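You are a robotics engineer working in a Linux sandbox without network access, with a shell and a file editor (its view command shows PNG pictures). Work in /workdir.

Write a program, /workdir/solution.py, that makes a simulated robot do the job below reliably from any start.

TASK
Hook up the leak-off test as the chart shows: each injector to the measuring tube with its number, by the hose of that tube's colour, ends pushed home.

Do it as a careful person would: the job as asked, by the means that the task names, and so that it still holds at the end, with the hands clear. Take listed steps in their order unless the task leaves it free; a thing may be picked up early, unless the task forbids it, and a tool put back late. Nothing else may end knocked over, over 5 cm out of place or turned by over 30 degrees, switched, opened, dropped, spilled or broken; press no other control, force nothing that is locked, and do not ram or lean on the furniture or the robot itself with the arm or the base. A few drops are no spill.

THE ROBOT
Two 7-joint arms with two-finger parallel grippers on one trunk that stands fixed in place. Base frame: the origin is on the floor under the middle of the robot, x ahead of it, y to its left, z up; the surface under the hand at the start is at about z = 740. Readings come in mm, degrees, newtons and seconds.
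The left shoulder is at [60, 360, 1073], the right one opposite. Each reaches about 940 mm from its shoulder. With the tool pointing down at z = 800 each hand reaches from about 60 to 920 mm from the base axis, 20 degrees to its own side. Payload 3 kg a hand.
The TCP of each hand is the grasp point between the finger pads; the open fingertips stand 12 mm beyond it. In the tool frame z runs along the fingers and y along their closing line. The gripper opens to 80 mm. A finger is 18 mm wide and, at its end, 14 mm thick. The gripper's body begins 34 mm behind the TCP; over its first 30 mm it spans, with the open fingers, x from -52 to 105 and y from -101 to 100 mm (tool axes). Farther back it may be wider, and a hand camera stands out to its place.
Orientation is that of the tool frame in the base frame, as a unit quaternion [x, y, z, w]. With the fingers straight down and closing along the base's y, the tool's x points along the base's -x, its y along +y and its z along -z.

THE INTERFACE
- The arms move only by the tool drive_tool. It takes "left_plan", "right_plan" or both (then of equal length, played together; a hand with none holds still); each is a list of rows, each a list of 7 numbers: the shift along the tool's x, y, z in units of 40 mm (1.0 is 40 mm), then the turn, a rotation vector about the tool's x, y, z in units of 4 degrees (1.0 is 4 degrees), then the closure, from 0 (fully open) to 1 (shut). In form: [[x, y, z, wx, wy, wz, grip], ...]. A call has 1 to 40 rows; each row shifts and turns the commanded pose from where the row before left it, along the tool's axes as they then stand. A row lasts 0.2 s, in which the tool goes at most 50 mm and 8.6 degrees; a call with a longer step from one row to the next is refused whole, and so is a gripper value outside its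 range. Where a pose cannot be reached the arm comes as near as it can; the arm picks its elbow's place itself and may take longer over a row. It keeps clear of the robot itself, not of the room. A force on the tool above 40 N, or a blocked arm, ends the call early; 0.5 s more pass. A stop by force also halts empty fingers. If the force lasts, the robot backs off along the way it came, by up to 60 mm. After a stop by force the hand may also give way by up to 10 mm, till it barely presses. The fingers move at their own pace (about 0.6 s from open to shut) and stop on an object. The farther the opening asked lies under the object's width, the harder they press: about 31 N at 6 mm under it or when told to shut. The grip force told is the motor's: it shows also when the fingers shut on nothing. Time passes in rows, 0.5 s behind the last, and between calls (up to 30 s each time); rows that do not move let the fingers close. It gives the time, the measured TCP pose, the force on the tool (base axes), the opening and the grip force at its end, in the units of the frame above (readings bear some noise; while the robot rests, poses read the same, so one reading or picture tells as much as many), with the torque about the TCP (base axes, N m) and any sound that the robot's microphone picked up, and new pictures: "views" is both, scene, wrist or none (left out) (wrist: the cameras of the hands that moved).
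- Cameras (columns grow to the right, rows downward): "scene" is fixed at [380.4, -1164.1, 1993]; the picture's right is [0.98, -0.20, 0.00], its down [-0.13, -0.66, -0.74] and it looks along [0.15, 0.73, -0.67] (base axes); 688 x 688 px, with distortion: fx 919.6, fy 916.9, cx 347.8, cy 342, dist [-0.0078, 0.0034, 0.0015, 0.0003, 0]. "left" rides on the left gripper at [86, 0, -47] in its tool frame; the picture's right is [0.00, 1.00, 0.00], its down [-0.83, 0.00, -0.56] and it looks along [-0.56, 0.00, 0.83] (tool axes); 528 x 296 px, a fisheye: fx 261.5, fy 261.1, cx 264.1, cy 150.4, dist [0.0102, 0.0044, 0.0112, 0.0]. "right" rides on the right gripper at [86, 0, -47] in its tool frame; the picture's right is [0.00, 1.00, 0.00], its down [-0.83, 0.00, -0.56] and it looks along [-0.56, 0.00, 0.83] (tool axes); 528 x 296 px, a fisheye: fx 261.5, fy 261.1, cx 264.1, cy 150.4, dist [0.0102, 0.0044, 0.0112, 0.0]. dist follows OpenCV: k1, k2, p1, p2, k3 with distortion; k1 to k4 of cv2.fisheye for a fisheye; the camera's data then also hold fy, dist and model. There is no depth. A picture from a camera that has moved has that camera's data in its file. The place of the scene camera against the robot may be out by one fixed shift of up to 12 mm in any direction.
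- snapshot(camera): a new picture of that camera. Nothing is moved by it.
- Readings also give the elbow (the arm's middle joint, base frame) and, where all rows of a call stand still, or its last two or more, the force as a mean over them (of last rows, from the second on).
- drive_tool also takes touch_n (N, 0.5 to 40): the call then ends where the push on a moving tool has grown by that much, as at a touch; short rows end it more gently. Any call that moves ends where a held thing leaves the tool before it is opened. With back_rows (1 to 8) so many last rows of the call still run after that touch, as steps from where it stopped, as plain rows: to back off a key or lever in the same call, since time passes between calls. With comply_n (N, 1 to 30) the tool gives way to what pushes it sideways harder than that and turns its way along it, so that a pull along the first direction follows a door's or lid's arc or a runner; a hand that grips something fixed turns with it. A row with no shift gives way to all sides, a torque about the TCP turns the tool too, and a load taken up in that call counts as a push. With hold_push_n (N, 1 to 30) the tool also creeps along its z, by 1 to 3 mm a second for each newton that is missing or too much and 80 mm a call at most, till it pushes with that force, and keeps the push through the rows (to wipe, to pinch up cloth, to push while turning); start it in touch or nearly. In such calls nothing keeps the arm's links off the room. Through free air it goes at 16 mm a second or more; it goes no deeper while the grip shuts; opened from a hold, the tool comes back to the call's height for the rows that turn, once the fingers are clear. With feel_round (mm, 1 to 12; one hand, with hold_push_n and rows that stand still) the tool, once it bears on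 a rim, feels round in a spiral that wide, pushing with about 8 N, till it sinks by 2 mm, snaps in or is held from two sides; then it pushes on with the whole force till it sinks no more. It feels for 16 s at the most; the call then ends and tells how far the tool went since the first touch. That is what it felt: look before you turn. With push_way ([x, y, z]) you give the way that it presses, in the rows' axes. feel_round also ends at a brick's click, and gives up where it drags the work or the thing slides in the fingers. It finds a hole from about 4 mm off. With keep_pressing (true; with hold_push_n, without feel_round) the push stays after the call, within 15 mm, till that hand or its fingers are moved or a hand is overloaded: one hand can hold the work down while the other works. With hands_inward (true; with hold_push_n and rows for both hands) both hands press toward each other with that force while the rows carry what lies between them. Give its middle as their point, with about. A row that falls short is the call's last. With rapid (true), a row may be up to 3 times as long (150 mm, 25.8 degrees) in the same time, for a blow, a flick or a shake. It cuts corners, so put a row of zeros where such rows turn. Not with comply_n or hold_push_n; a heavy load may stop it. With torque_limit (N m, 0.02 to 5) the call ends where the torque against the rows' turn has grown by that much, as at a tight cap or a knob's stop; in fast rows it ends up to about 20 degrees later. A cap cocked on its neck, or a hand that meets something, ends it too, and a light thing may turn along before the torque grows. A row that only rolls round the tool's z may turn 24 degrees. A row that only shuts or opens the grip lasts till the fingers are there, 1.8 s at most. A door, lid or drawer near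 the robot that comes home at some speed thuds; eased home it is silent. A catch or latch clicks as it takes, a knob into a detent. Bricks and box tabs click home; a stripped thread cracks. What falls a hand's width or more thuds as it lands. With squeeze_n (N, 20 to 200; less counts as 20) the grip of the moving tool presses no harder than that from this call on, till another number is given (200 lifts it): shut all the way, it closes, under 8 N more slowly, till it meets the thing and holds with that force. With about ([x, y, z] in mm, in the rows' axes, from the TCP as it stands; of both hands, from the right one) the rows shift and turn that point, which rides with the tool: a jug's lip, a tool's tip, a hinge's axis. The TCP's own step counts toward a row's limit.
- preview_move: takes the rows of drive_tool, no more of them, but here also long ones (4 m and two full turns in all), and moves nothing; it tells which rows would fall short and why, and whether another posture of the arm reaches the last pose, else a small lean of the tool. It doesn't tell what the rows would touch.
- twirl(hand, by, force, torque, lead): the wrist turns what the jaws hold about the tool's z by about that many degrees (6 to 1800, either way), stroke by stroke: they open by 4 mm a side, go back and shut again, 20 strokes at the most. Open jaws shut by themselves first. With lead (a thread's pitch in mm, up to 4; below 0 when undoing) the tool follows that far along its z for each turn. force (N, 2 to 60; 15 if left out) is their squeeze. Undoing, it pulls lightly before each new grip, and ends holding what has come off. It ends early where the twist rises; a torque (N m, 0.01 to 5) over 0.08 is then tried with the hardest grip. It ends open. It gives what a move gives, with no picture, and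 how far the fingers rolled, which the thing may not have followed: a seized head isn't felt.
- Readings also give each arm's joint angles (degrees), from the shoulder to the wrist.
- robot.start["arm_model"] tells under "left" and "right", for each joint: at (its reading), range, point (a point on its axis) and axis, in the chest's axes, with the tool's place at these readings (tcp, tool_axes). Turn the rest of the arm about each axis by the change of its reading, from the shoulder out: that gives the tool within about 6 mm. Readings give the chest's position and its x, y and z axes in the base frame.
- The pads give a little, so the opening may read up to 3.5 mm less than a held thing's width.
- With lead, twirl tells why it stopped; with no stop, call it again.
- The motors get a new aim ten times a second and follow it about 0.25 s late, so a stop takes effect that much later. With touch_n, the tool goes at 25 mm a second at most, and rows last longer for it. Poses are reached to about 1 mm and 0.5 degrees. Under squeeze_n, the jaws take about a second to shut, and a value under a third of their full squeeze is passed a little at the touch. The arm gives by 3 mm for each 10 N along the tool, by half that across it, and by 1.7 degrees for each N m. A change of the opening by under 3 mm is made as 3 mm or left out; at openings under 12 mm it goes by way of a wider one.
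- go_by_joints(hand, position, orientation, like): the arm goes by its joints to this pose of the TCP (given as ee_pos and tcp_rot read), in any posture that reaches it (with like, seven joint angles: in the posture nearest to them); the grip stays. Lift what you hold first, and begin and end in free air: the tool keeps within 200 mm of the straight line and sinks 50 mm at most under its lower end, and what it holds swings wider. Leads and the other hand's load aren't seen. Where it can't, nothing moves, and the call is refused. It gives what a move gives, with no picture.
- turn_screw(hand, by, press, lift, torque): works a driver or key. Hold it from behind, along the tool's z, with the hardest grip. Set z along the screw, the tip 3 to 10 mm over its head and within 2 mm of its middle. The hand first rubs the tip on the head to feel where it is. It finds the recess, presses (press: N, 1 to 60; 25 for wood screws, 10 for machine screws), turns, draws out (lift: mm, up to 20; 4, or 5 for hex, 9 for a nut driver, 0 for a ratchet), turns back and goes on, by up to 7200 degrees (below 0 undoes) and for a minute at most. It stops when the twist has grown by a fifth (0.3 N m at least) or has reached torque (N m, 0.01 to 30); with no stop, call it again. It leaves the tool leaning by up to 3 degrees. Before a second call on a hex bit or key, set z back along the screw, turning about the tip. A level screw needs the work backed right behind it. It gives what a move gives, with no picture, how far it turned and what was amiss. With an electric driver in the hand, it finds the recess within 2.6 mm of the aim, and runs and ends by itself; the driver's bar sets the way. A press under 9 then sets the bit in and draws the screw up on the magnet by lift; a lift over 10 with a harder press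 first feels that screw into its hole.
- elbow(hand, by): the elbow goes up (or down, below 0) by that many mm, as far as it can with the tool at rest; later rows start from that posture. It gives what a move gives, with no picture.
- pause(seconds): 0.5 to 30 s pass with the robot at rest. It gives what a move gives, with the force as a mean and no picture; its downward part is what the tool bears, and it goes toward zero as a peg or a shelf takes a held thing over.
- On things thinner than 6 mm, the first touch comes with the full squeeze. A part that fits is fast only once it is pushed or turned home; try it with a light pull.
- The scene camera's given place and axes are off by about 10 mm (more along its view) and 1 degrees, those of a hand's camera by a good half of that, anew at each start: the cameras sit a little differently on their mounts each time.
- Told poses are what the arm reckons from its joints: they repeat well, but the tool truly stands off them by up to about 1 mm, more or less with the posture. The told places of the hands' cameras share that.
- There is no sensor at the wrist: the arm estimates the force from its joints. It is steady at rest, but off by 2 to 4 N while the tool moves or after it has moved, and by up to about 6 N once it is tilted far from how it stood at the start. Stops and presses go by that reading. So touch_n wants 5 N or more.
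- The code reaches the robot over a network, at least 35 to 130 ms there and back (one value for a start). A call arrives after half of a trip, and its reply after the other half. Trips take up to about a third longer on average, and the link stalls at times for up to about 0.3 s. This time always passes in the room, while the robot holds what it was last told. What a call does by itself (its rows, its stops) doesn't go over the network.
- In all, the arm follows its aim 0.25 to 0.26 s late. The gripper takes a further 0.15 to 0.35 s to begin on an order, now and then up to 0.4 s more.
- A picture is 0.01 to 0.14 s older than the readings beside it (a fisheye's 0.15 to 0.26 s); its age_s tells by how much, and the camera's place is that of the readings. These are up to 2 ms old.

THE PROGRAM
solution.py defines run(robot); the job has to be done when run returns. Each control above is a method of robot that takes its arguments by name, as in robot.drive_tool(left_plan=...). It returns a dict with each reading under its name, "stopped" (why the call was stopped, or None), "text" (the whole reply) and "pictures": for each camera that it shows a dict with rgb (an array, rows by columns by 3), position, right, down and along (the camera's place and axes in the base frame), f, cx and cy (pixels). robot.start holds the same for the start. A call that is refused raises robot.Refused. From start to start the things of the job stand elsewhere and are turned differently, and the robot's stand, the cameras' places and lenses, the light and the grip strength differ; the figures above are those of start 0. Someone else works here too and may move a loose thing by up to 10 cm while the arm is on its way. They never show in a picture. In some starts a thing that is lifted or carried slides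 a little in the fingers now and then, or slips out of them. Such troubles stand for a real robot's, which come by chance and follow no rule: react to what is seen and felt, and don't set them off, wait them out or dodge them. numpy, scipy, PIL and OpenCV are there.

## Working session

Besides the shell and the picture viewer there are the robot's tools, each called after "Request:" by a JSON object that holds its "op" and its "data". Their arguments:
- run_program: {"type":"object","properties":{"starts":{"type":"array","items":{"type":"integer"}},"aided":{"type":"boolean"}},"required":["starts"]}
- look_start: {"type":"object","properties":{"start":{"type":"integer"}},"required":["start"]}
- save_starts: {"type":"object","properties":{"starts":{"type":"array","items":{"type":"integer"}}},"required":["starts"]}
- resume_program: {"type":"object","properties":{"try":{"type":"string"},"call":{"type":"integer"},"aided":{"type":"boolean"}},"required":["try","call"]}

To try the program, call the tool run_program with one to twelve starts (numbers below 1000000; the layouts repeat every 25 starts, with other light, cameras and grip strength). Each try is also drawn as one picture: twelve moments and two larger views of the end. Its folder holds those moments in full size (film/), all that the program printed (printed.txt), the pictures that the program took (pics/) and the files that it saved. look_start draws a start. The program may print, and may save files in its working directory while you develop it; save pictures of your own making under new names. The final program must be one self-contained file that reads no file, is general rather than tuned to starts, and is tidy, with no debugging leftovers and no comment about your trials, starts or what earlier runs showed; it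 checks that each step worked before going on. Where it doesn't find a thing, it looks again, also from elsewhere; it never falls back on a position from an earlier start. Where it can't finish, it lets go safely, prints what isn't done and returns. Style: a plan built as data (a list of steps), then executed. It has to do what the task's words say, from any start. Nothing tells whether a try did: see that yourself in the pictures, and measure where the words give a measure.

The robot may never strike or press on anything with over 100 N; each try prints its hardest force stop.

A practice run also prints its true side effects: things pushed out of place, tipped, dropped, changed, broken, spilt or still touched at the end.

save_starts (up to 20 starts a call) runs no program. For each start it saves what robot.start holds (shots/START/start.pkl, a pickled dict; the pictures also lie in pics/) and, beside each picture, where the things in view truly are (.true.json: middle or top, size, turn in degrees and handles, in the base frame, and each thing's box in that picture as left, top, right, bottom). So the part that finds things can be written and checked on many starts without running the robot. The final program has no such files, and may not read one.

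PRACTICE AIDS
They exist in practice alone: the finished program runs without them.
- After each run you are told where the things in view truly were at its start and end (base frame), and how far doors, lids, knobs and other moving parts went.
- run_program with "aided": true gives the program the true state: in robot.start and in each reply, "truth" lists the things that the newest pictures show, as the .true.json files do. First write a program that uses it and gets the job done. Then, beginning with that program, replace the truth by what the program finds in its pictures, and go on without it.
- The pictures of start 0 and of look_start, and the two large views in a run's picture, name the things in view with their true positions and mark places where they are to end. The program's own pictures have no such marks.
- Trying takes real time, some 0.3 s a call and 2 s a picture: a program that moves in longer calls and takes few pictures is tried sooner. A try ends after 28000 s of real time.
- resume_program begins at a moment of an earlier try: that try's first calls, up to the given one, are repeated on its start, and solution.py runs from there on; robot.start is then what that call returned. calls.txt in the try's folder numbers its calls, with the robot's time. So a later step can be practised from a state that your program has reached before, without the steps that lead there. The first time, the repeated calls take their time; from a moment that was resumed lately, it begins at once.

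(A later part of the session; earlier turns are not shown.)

View /workdir/v/m0.png

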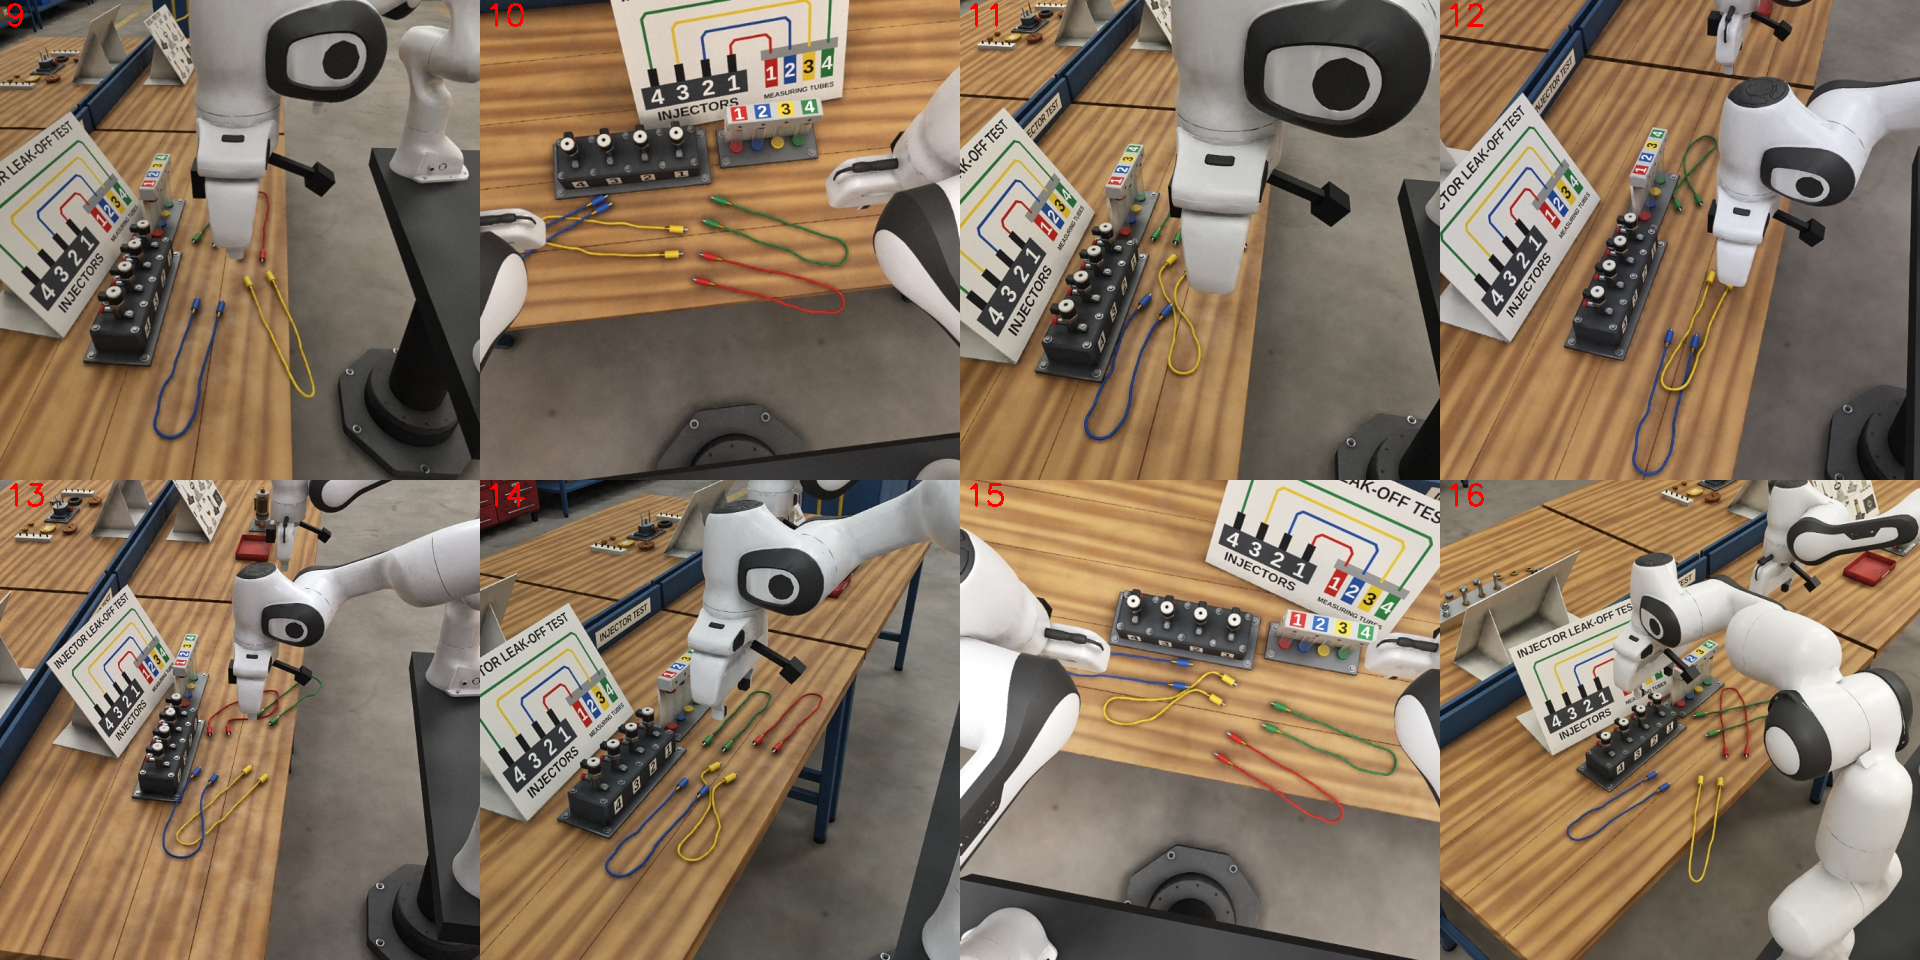

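View /workdir/v/m1.png

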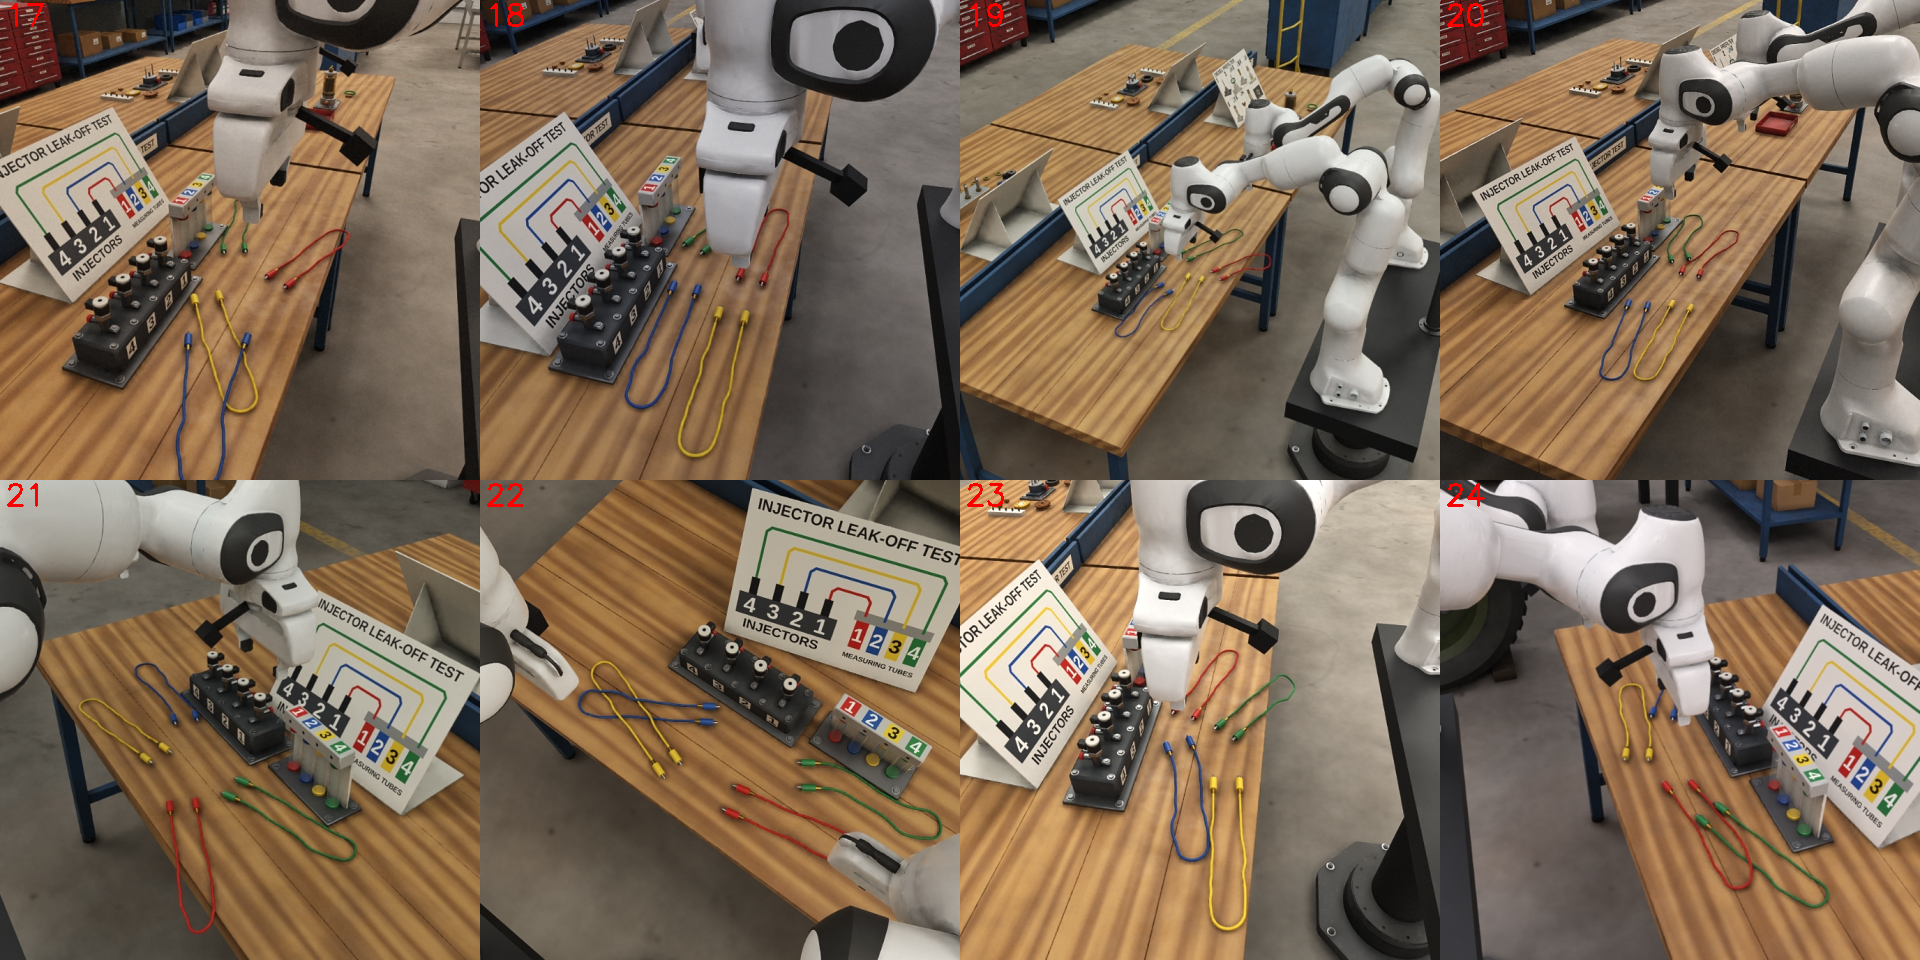

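View /workdir/v/z.png

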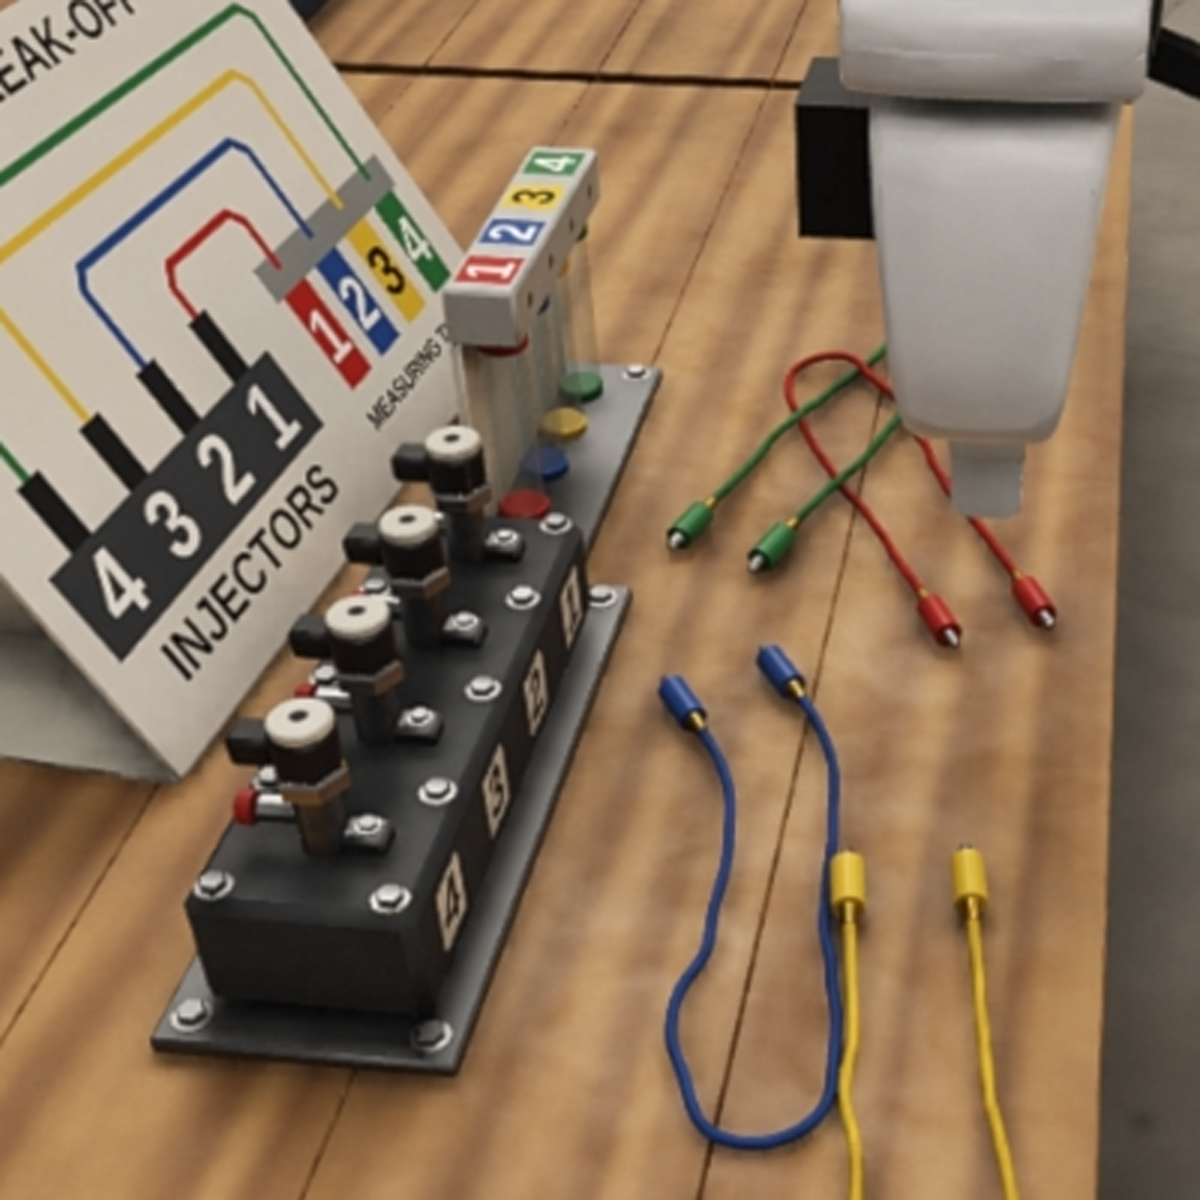

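```bash
cd /workdir && cat > dev/lib0.py <<'E'
import numpy as np, pickle
from scipy.spatial.transform import Rotation as Rot
DOWN = np.diag([-1.0, 1.0, -1.0])
def rz(a): return Rot.from_euler('z', a, degrees=True).as_matrix()
def ry(a): return Rot.from_euler('y', a, degrees=True).as_matrix()
def rx(a): return Rot.from_euler('x', a, degrees=True).as_matrix()
def ori(yaw=0, pitch=0):
    # pitch>0: fingers lean forward (away from the robot)
    return rz(yaw) @ ry(-pitch) @ DOWN
class Arm:
    def __init__(s, robot, hand):
        s.robot, s.hand, s.grip = robot, hand, 0.0
        s.take(robot.start)
    def take(s, r):
        s.r = r
        s.p = np.array(r[s.hand + '_ee_pos'], float)
        s.R = Rot.from_quat(r[s.hand + '_tcp_rot']).as_matrix()
        return r
    def rows(s, wps, step=40, turn=7, tail=0):
        rows = []; p, R = s.p, s.R
        for q, Q in wps:
            q = np.array(q, float)
            rv = Rot.from_matrix(R.T @ Q).as_rotvec()
            n = max(1, int(np.ceil(max(np.linalg.norm(q - p) / step, np.degrees(np.linalg.norm(rv)) / turn))))
            for i in range(n):
                Ri = R @ Rot.from_rotvec(rv * i / n).as_matrix()
                rows.append([*(Ri.T @ (q - p) / n / 40), *(np.degrees(rv) / n / 4), s.grip])
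            p, R = q, Q
        rows += [[0] * 6 + [s.grip]] * tail
        return [[float(v) for v in r] for r in rows]
    def go(s, p, R, step=40, turn=7, tail=0, **kw):
        rows = s.rows([(p, R)], step, turn, tail)
        while rows:
            r = s.take(s.robot.drive_tool(**{s.hand + '_plan': rows[:40]}, **kw)); rows = rows[40:]
        print(s.hand, 'go', np.round(p, 1), 'err', np.round(s.p - p, 1), np.round(np.degrees(Rot.from_matrix(R.T @ s.R).as_rotvec()), 2), r['stopped'], 'F', r[s.hand + '_force'], 'j', r[s.hand + '_joint angles'], 't', r['time_s'])
        return r
    def snap(s):
        r = s.robot.snapshot(camera=s.hand)
        return r['pictures'][s.hand]
E
cat dev/lib0.py > solution.py; cat >> solution.py <<'E'
def run(robot):
    L, R = Arm(robot, 'left'), Arm(robot, 'right')
    log = []
    def shot(a, p, Q):
        r = a.go(p, Q, tail=1)
        pic = a.snap(); log.append((a.hand, a.p, a.R, pic))
    L.go([450, 480, 1100], ori())
    shot(R, [620, -100, 1000], ori())
    print(R.r['text'])
    shot(R, [700, -100, 950], ori())
    shot(R, [690, -100, 880], ori())
    shot(R, [690, -60, 900], ori(30))
    shot(R, [690, -140, 900], ori(-30))
    shot(R, [670, -80, 880], ori(0, 30))
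    shot(R, [670, -80, 960], ori(0, 0))
    shot(R, [690, 100, 940], ori(0, 0))
    shot(R, [740, 100, 910], ori(0, 0))
    shot(R, [740, 180, 910], ori(0, 0))
    shot(R, [700, 140, 940], ori(0, -20))
    shot(R, [660, 100, 900], ori(0, 0))
    shot(R, [660, 100, 900], ori(0, 45))
    shot(R, [660, 100, 900], ori(0, 80))
    robot.snapshot(camera='scene')
    shot(R, [600, -50, 950], ori(0, 0))
    shot(R, [560, -26, 800], ori(0, 0))
    shot(R, [543, -26, 790], ori(90, 0))
    shot(R, [543, -26, 765], ori(90, 0))
    R.go([543, -26, 900], ori(90))
    pickle.dump(log, open('log.pkl', 'wb'))
E
```

```text
(no output)
```

Request:
{"op": "run_program", "data": {"starts": [0], "aided": true}}

```text
start 0: the program ran to its end; ended at 39 s after 39 calls; force stops 0; side effects: none; picture: runs/004_start0/film.png
truly, at the start (base frame, mm): red hose middle [492.0, -168.0, 743.0]; red hose end middle [493.0, -17.0, 747.0], turned 10.0 degrees; red hose end middle [543.0, -26.0, 747.0], turned 162.0 degrees; blue hose middle [663.0, 346.0, 743.0]; blue hose end middle [614.0, 203.0, 747.0], turned 8.0 degrees; blue hose end middle [663.0, 195.0, 747.0], turned 107.0 degrees; yellow hose middle [600.0, 170.0, 743.0]; yellow hose end middle [594.0, 43.0, 747.0], turned 18.0 degrees; yellow hose end middle [639.0, 22.0, 747.0], turned 151.0 degrees; green hose middle [692.0, -234.0, 743.0]; green hose end middle [637.0, -97.0, 747.0], turned -167.0 degrees; green hose end middle [684.0, -81.0, 747.0], turned 24.0 degrees
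truly, at the end (base frame, mm): red hose middle [492.0, -168.0, 743.0]; red hose end middle [493.0, -17.0, 747.0], turned 11.0 degrees; red hose end middle [543.0, -26.0, 747.0], turned 162.0 degrees; blue hose middle [663.0, 346.0, 743.0]; blue hose end middle [614.0, 203.0, 747.0], turned 8.0 degrees; blue hose end middle [663.0, 195.0, 747.0], turned 107.0 degrees; yellow hose middle [600.0, 170.0, 743.0]; yellow hose end middle [594.0, 43.0, 747.0], turned 18.0 degrees; yellow hose end middle [639.0, 22.0, 747.0], turned 151.0 degrees; green hose middle [692.0, -234.0, 743.0]; green hose end middle [637.0, -97.0, 747.0], turned -167.0 degrees; green hose end middle [684.0, -81.0, 747.0], turned 24.0 degrees
 [-0.2 -0.1 -0.5] [0.11 0.11 0.  ] None F [0.9, 0.3, 2.2] j [13.8, 32.1, 10.0, 91.5, -6.4, 57.0, 25.8] t 5.1
right go [ 690 -100  880] err [-0.4  0.   0.8] [ 0.    0.   -0.11] None F [1.1, -0.1, 1.9] j [14.4, 36.2, 9.3, 95.8, -7.3, 48.7, 26.7] t 6.5
right go [690 -60 900] err [ 0.3  0.1 -0.3] [-0.08 -0.14  0.2 ] None F [-0.5, 0.6, 1.9] j [13.0, 37.9, 15.1, 90.7, -11.4, 52.9, 2.1] t 8.4
right go [ 690 -140  900] err [ 0.2 -0.4 -0.3] [ 0.22 -0.06 -0.2 ] None F [0.5, -0.2, 3.1] j [16.2, 31.9, 3.4, 99.3, -2.6, 49.1, 50.6] t 11.2
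right go [670 -80 880] err [0.  0.5 0. ] [-0.36 -0.02 -0.02] None F [0.9, -0.2, 2.8] j [36.3, 30.1, -14.3, 116.3, -37.0, 8.5, 60.9] t 13.6
right go [670 -80 960] err [-0.2  0.5  0.4] [ 0.11 -0.23  0.46] None F [-0.1, 1.1, 1.0] j [15.8, 27.8, 10.3, 96.8, -6.0, 55.7, 28.7] t 15.5
right go [690 100 940] err [-0.8  0.2  0.3] [ 0.    0.23 -0.11] None F [0.1, 1.1, 3.1] j [30.3, 53.6, 10.6, 56.0, -8.9, 71.1, 39.5] t 17.6
right go [740 100 910] err [-19.1  -1.2   9.7] [ 0.    0.23 -0.11] None F [1.0, 0.3, 2.5] j [32.7, 72.5, 8.2, 24.4, -7.8, 83.5, 36.0] t 19.1
right go [740 180 910] err [-19.7 -79.8  10. ] [ 0.    0.11 -0.11] None F [0.2, -0.9, 3.2] j [32.7, 71.3, 7.9, 26.6, -7.4, 82.5, 36.2] t 20.0
right go [700 140 940] err [ 19.4 -39.5 -20.2] [  0.13 -19.66  -0.09] None F [0.1, -0.8, 3.4] j [32.7, 71.3, 8.0, 26.6, -7.5, 82.6, 36.2] t 21.0
right go [660 100 900] err [-1.1 -0.3  0.8] [-0.11  0.11 -0.11] None F [0.7, -0.7, 3.6] j [35.8, 48.4, 2.5, 70.4, -2.0, 61.2, 38.3] t 22.7
right go [660 100 900] err [ 0.2  0.4 -0.7] [ 0.   -0.03  0.  ] None F [-0.1, 1.0, 2.8] j [68.6, 45.3, -36.1, 98.8, -37.7, 12.2, 83.7] t 25.1
right go [660 100 900] err [0.4 0.  0.8] [0.13 0.14 0.34] None F [1.0, 1.4, 1.2] j [101.1, 94.2, -80.0, 104.4, -15.4, -4.2, 111.7] t 27.0
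right go [600 -50 950] err [ 0.2 -0.4  0.5] [ 0.23 -0.23 -0.11] None F [0.2, 0.2, 2.5] j [41.1, 20.7, -12.1, 109.6, 5.2, 50.1, 26.4] t 30.5
right go [560 -26 800] err [-0.3  0.3 -0.5] [-0.11  0.11 -0.11] None F [-0.3, 0.1, 2.1] j [41.7, 33.7, -7.8, 115.1, 8.4, 31.8, 28.0] t 32.3
right go [543 -26 790] err [-0.5 -0.6  0.9] [-0.08  0.24 -0.  ] None F [1.0, 0.9, 3.1] j [25.4, 33.2, 8.8, 117.9, -10.0, 29.8, -48.5] t 35.8
right go [543 -26 765] err [ 0.6 -0.1  1.3] [-0.16 -0.32 -0.  ] None F [-0.2, 0.0, 7.2] j [25.3, 36.7, 8.6, 116.8, -10.4, 27.2, -48.5] t 37.0
right go [543 -26 900] err [ 0.   0.  -1.6] [0.   0.16 0.16] None F [-0.6, -0.2, -0.6] j [22.6, 20.4, 12.4, 119.1, -6.7, 41.1, -50.6] t 38.5
```

```bash
cd /workdir && ls runs/004_start0 runs/004_start0/pics | head -70; head -30 runs/004_start0/printed.txt; head -5 runs/004_start0/calls.txt; cat > dev/sheet.py <<'E'
import sys, cv2, numpy as np, glob, os
def sheet(files, out, cols=3, scale=1.0):
    ims=[]
    for f in files:
        im=cv2.imread(f) if isinstance(f,str) else f
        im=cv2.resize(im,None,fx=scale,fy=scale,interpolation=cv2.INTER_CUBIC if scale>1 else cv2.INTER_AREA)
        if isinstance(f,str): cv2.putText(im,os.path.basename(f)[:-4],(3,14),0,0.5,(255,0,255),1)
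        ims.append(im)
    h=max(i.shape[0] for i in ims); w=max(i.shape[1] for i in ims)
    ims=[cv2.copyMakeBorder(i,0,h-i.shape[0],0,w-i.shape[1],cv2.BORDER_CONSTANT) for i in ims]
    while len(ims)%cols: ims.append(np.zeros_like(ims[0]))
    cv2.imwrite(out,np.vstack([np.hstack(ims[i:i+cols]) for i in range(0,len(ims),cols)]))
if __name__=='__main__':
    sheet(sys.argv[4:],sys.argv[1],int(sys.argv[2]),float(sys.argv[3]))
E
python3 dev/sheet.py v/a.png 3 1 $(ls runs/004_start0/pics/*right.png)
```

```text
runs/004_start0:
calls.txt
film
film.png
log.pkl
pics
printed.txt
solution.py

runs/004_start0/pics:
000_left.json
000_left.png
000_right.json
000_right.png
000_scene.json
000_scene.png
003_right.json
003_right.png
006_right.json
006_right.png
008_right.json
008_right.png
010_right.json
010_right.png
013_right.json
013_right.png
015_right.json
015_right.png
017_right.json
017_right.png
020_right.json
020_right.png
022_right.json
022_right.png
024_right.json
024_right.png
026_right.json
026_right.png
029_right.json
029_right.png
031_right.json
031_right.png
033_right.json
033_right.png
034_scene.json
034_scene.png
036_right.json
036_right.png
038_right.json
038_right.png
041_right.json
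041_right.png
043_right.json
043_right.png
left go [ 450  480 1100] err [-0.4  0.3 -0.5] [ 0.11 -0.11  0.  ] None F [-0.9, -0.3, 0.9] j [-8.1, -26.2, -8.3, 140.8, -3.8, 65.1, -13.9] t 1.6
right go [ 620 -100 1000] err [ 0.   0.1 -0.4] [ 0.   -0.11  0.  ] None F [0.0, 0.7, 2.4] j [13.8, 16.1, 12.0, 108.5, -4.1, 55.7, 27.6] t 3.6
time_s: 3.6
left_ee_pos: [450.0, 480.2, 1099.6]
left_tcp_rot: [0.0, 1.0, 0.0, 0.0]
left_force: [-1.5, 0.0, 0.5]
left_torque: [-0.11, -0.19, 0.01]
left_opening: 80.2
left_grasp_force: 0.1
left_joint angles: [-8.1, -26.0, -8.1, 140.6, -3.9, 65.2, -13.7]
left_elbow: [-6.1, 362.0, 1393.1]
right_ee_pos: [620.0, -99.9, 999.6]
right_tcp_rot: [0.0, 1.0, 0.0, 0.001]
right_force: [0.0, 0.7, 2.4]
right_torque: [0.06, -0.02, -0.01]
right_opening: 80.2
right_grasp_force: 0.0
right_joint angles: [13.8, 16.1, 12.0, 108.5, -4.1, 55.7, 27.6]
right_elbow: [216.1, -304.1, 1353.9]
right joints allow a turn about the tool's z of: [90.0, -270.0]
chest position: [-0.0, 0.0, 1073.1]
chest axes: [[1.0, 0.0001, 0.0001], [-0.0001, 1.0, 0.0], [-0.0001, 0.0, 1.0]]
right go [ 700 -100  950] err [-0.2 -0.1 -0.5] [0.11 0.11 0.  ] None F [0.9, 0.3, 2.2] j [13.8, 32.1, 10.0, 91.5, -6.4, 57.0, 25.8] t 5.1
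right go [ 690 -100  880] err [-0.4  0.   0.8] [ 0.    0.   -0.11] None F [1.1, -0.1, 1.9] j [14.4, 36.2, 9.3, 95.8, -7.3, 48.7, 26.7] t 6.5
right go [690 -60 900] err [ 0.3  0.1 -0.3] [-0.08 -0.14  0.2 ] None F [-0.5, 0.6, 1.9] j [13.0, 37.9, 15.1, 90.7, -11.4, 52.9, 2.1] t 8.4
right go [ 690 -140  900] err [ 0.2 -0.4 -0.3] [ 0.22 -0.06 -0.2 ] None F [0.5, -0.2, 3.1] j [16.2, 31.9, 3.4, 99.3, -2.6, 49.1, 50.6] t 11.2
right go [670 -80 880] err [0.  0.5 0. ] [-0.36 -0.02 -0.02] None F [0.9, -0.2, 2.8] j [36.3, 30.1, -14.3, 116.3, -37.0, 8.5, 60.9] t 13.6
right go [670 -80 960] err [-0.2  0.5  0.4] [ 0.11 -0.23  0.46] None F [-0.1, 1.1, 1.0] j [15.8, 27.8, 10.3, 96.8, -6.0, 55.7, 28.7] t 15.5
right go [690 100 940] err [-0.8  0.2  0.3] [ 0.    0.23 -0.11] None F [0.1, 1.1, 3.1] j [30.3, 53.6, 10.6, 56.0, -8.9, 71.1, 39.5] t 17.6
right go [740 100 910] err [-19.1  -1.2   9.7] [ 0.    0.23 -0.11] None F [1.0, 0.3, 2.5] j [32.7, 72.5, 8.2, 24.4, -7.8, 83.5, 36.0] t 19.1
1 1.6 s drive_tool
2 3.6 s drive_tool
3 3.7 s snapshot
4 5.1 s drive_tool
5 5.2 s snapshot
```

View /workdir/v/a.png

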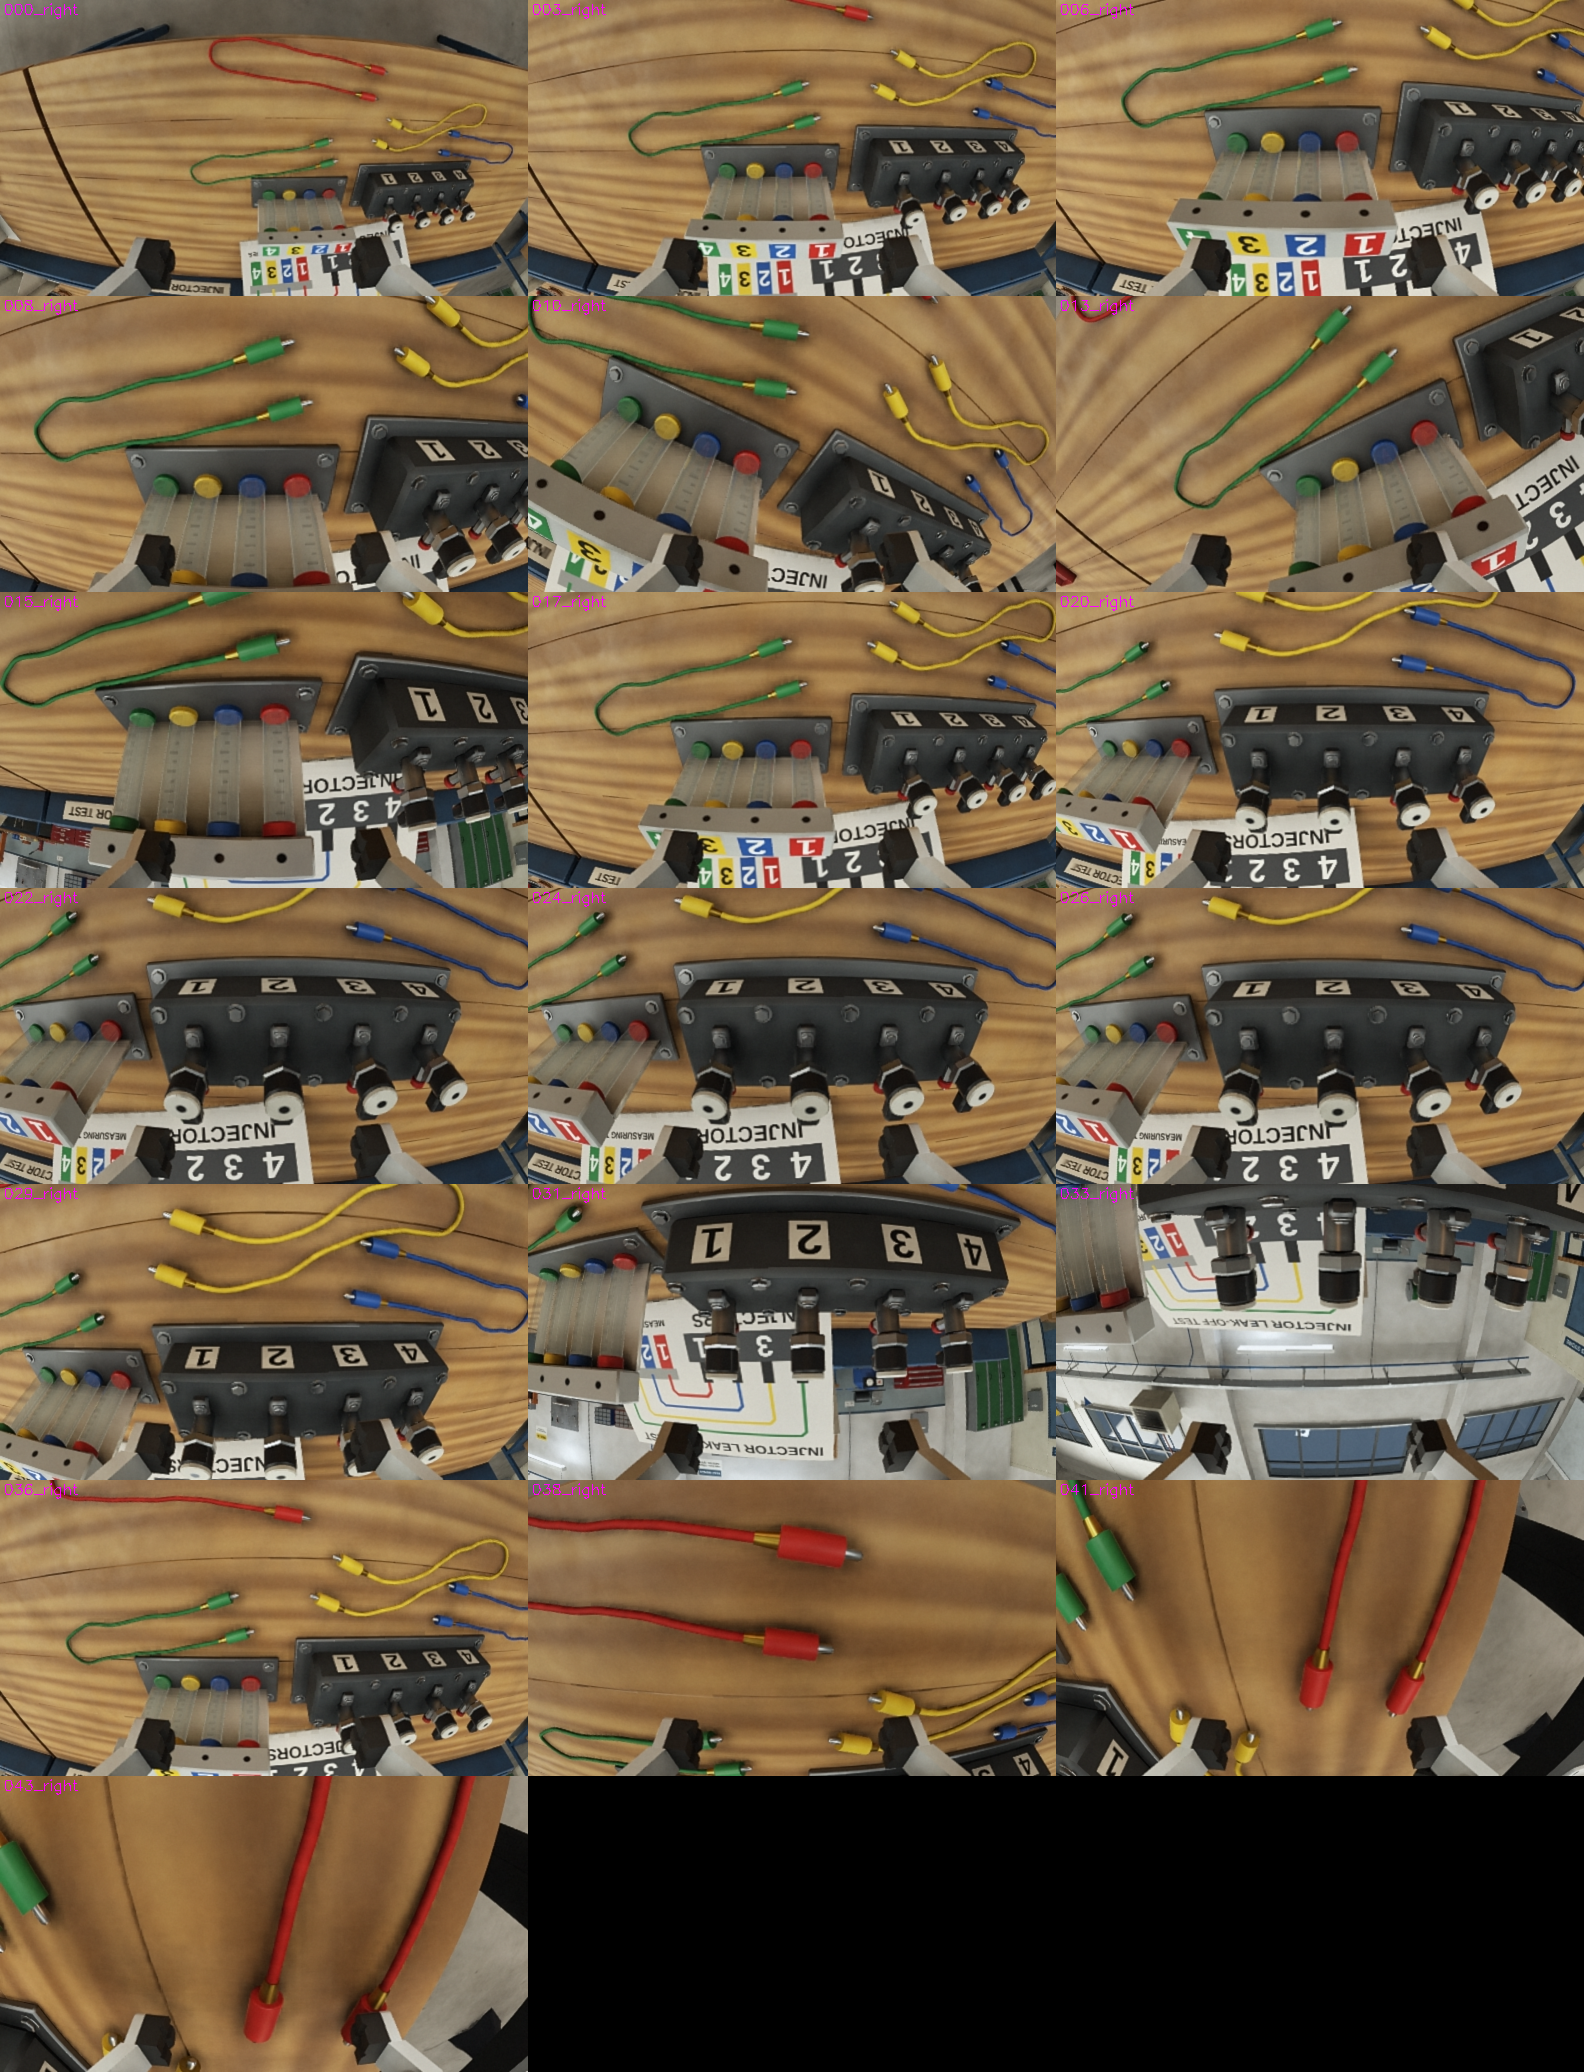

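```bash
cd /workdir && cat > dev/cam.py <<'E'
import numpy as np, json, cv2
from scipy.spatial.transform import Rotation as Rot
def load(path):
    d=json.load(open(path+'.json')); d={k:(np.array(v) if isinstance(v,list) else v) for k,v in d.items()}
    d['rgb']=cv2.imread(path+'.png')[:,:,::-1].copy(); return d
def axes(c): return np.stack([c['right'],c['down'],c['along']],1)
def proj(c,P,off=None):
    A=axes(c); p=c['position']
    if off is not None: p=p+A@off[:3]; A=A@Rot.from_rotvec(off[3:]).as_matrix()
    X=(np.atleast_2d(P)-p)@A
    if c['model']=='fisheye':
        r=np.hypot(X[:,0],X[:,1]); t=np.arctan2(r,X[:,2]); k=c['dist']
        td=t*(1+k[0]*t**2+k[1]*t**4+k[2]*t**6+k[3]*t**8); s=td/np.maximum(r,1e-9)
        return np.stack([c['cx']+c['f']*X[:,0]*s,c['cy']+c['fy']*X[:,1]*s],1)
    K=np.array([[c['f'],0,c['cx']],[0,c['fy'],c['cy']],[0,0,1]])
    return cv2.projectPoints(X,np.zeros(3),np.zeros(3),K,c['dist'])[0][:,0]
def ray(c,uv,off=None):
    A=axes(c); p=c['position']
    if off is not None: p=p+A@off[:3]; A=A@Rot.from_rotvec(off[3:]).as_matrix()
    uv=np.atleast_2d(uv).astype(float); x=(uv[:,0]-c['cx'])/c['f']; y=(uv[:,1]-c['cy'])/c['fy']
    td=np.hypot(x,y); t=td.copy(); k=c['dist']
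    for _ in range(8): t=td/(1+k[0]*t**2+k[1]*t**4+k[2]*t**6+k[3]*t**8)
    s=np.sin(t)/np.maximum(td,1e-9)
    return p,np.stack([x*s,y*s,np.cos(t)],1)@A.T
def tri(rays):
    M=0;b=0
    for p,d in rays:
        Q=np.eye(3)-np.outer(d,d); M=M+Q; b=b+Q@p
    return np.linalg.solve(M,b)
E
cat > dev/t1.py <<'E'
import sys; sys.path.insert(0,'dev')
from cam import *
from scipy.optimize import least_squares
names=['003','006','008','010','013','015','017','020','022','029','031','036']
C={n:load(f'runs/004_start0/pics/{n}_right') for n in names}
def dark(c,uv,r=6):
    g=cv2.cvtColor(c['rgb'],cv2.COLOR_RGB2GRAY).astype(float)
    x,y=np.round(uv).astype(int)
    if x<r or y<r or x>527-r or y>295-r: return None
    w=g[y-r:y+r+1,x-r:x+r+1]; m=np.clip(np.median(w)*0.5+w.min()*0.5+10-w,0,None)
    if np.median(w)-w.min()<25 or np.median(w)<70: return None
    yy,xx=np.mgrid[y-r:y+r+1,x-r:x+r+1]
    return np.array([(m*xx).sum(),(m*yy).sum()])/m.sum()
obs={'t4':{'006':(1198-1056,211),'017':(659-528,818-592),'003':(706-528,228)},
't3':{'006':(1248-1056,213),'017':(706-528,819-592),'003':(741-528,229),'010':(599-528,515-296),'013':(1327-1056,577-296)},
't2':{'006':(1305-1056,214),'017':(755-528,819-592),'003':(780-528,229),'015':(219,858-592)},
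't1':{'006':(1364-1056,213),'017':(805-528,819-592),'003':(818-528,229),'015':(281,857-592),'010':(734-528,570-296),'013':(1482-1056,526-296)},
'i1':{'020':(1250-1056,818-592),'022':(182,1108-888),'006':(1486-1056,198),'017':(926-528,803-592)},
'i2':{'020':(1334-1056,819-592),'022':(284,1110-888),'006':(1535-1056,193),'017':(972-528,799-592)},
'i3':{'020':(1415-1056,816-592),'022':(378,1104-888),'017':(1010-528,794-592)},
'i4':{'020':(1483-1056,809-592),'022':(453,1094-888),'017':(1044-528,787-592)}}
O={k:{n:(dark(C[n],np.array(uv),4 if k[0]=='i' else 6)) for n,uv in v.items()} for k,v in obs.items()}
O={k:{n:u for n,u in v.items() if u is not None} for k,v in O.items()}
P={k:tri([(ray(C[n],u)[0],ray(C[n],u)[1][0]) for n,u in v.items()]) for k,v in O.items()}
for k in P: print(k,P[k].round(1),len(O[k]))
ks=list(P)
def res(x):
    r=[proj(C[n],x[6+3*i:9+3*i],x[:6])[0]-u for i,k in enumerate(ks) for n,u in O[k].items()]
    return np.concatenate(r+[x[:3]/5*.3,x[3:6]/0.01*.3])
s=least_squares(res,np.concatenate([np.zeros(6)]+[P[k] for k in ks]))
print(s.x[:3],np.degrees(s.x[3:6]),np.sqrt(np.mean(s.fun**2)))
Q=s.x[6:].reshape(-1,3)
for i,k in enumerate(ks): print(k,Q[i].round(1),np.linalg.norm(Q[i]-Q[i-1]).round(1))
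E
python3 dev/t1.py; python3 - <<'E'
import cv2,numpy as np
d='/workdir/runs/004_start0/pics/'
a=cv2.resize(cv2.imread(d+'038_right.png')[20:190,190:360],None,fx=4,fy=4,interpolation=cv2.INTER_CUBIC)
b=cv2.resize(cv2.imread(d+'015_right.png')[210:295,160:330],None,fx=4,fy=4,interpolation=cv2.INTER_CUBIC)
c=cv2.resize(cv2.imread(d+'022_right.png')[160:245,150:320],None,fx=4,fy=4,interpolation=cv2.INTER_CUBIC)
cv2.imwrite('/workdir/v/a.png',np.hstack([a,np.vstack([b,c])]))
E
```

```text
t4 [ 753.5 -195.6  873.9] 3
t3 [ 752.  -153.3  874.5] 3
t2 [ 747.7 -110.9  877.4] 4
t1 [747.4 -70.3 877. ] 4
i1 [759.7  44.6 861.8] 4
i2 [761.4 108.3 856.8] 3
i3 [782.2 187.2 840.2] 3
i4 [779.9 261.9 839.6] 3
[ 3.97844306 -3.31193327 -3.29028776] [0.19787321 1.54920874 1.16405852] 1.22816043605166
t4 [ 744.3 -184.7  874.1] 449.4
t3 [ 743.3 -143.6  875.8] 41.1
t2 [ 745.5 -103.3  874.6] 40.5
t1 [745.6 -62.  875.3] 41.2
i1 [753.4  53.3 864.3] 116.1
i2 [755.9 117.1 862.6] 63.8
i3 [772.8 192.5 849.6] 78.4
i4 [769.4 263.5 853.1] 71.1
```

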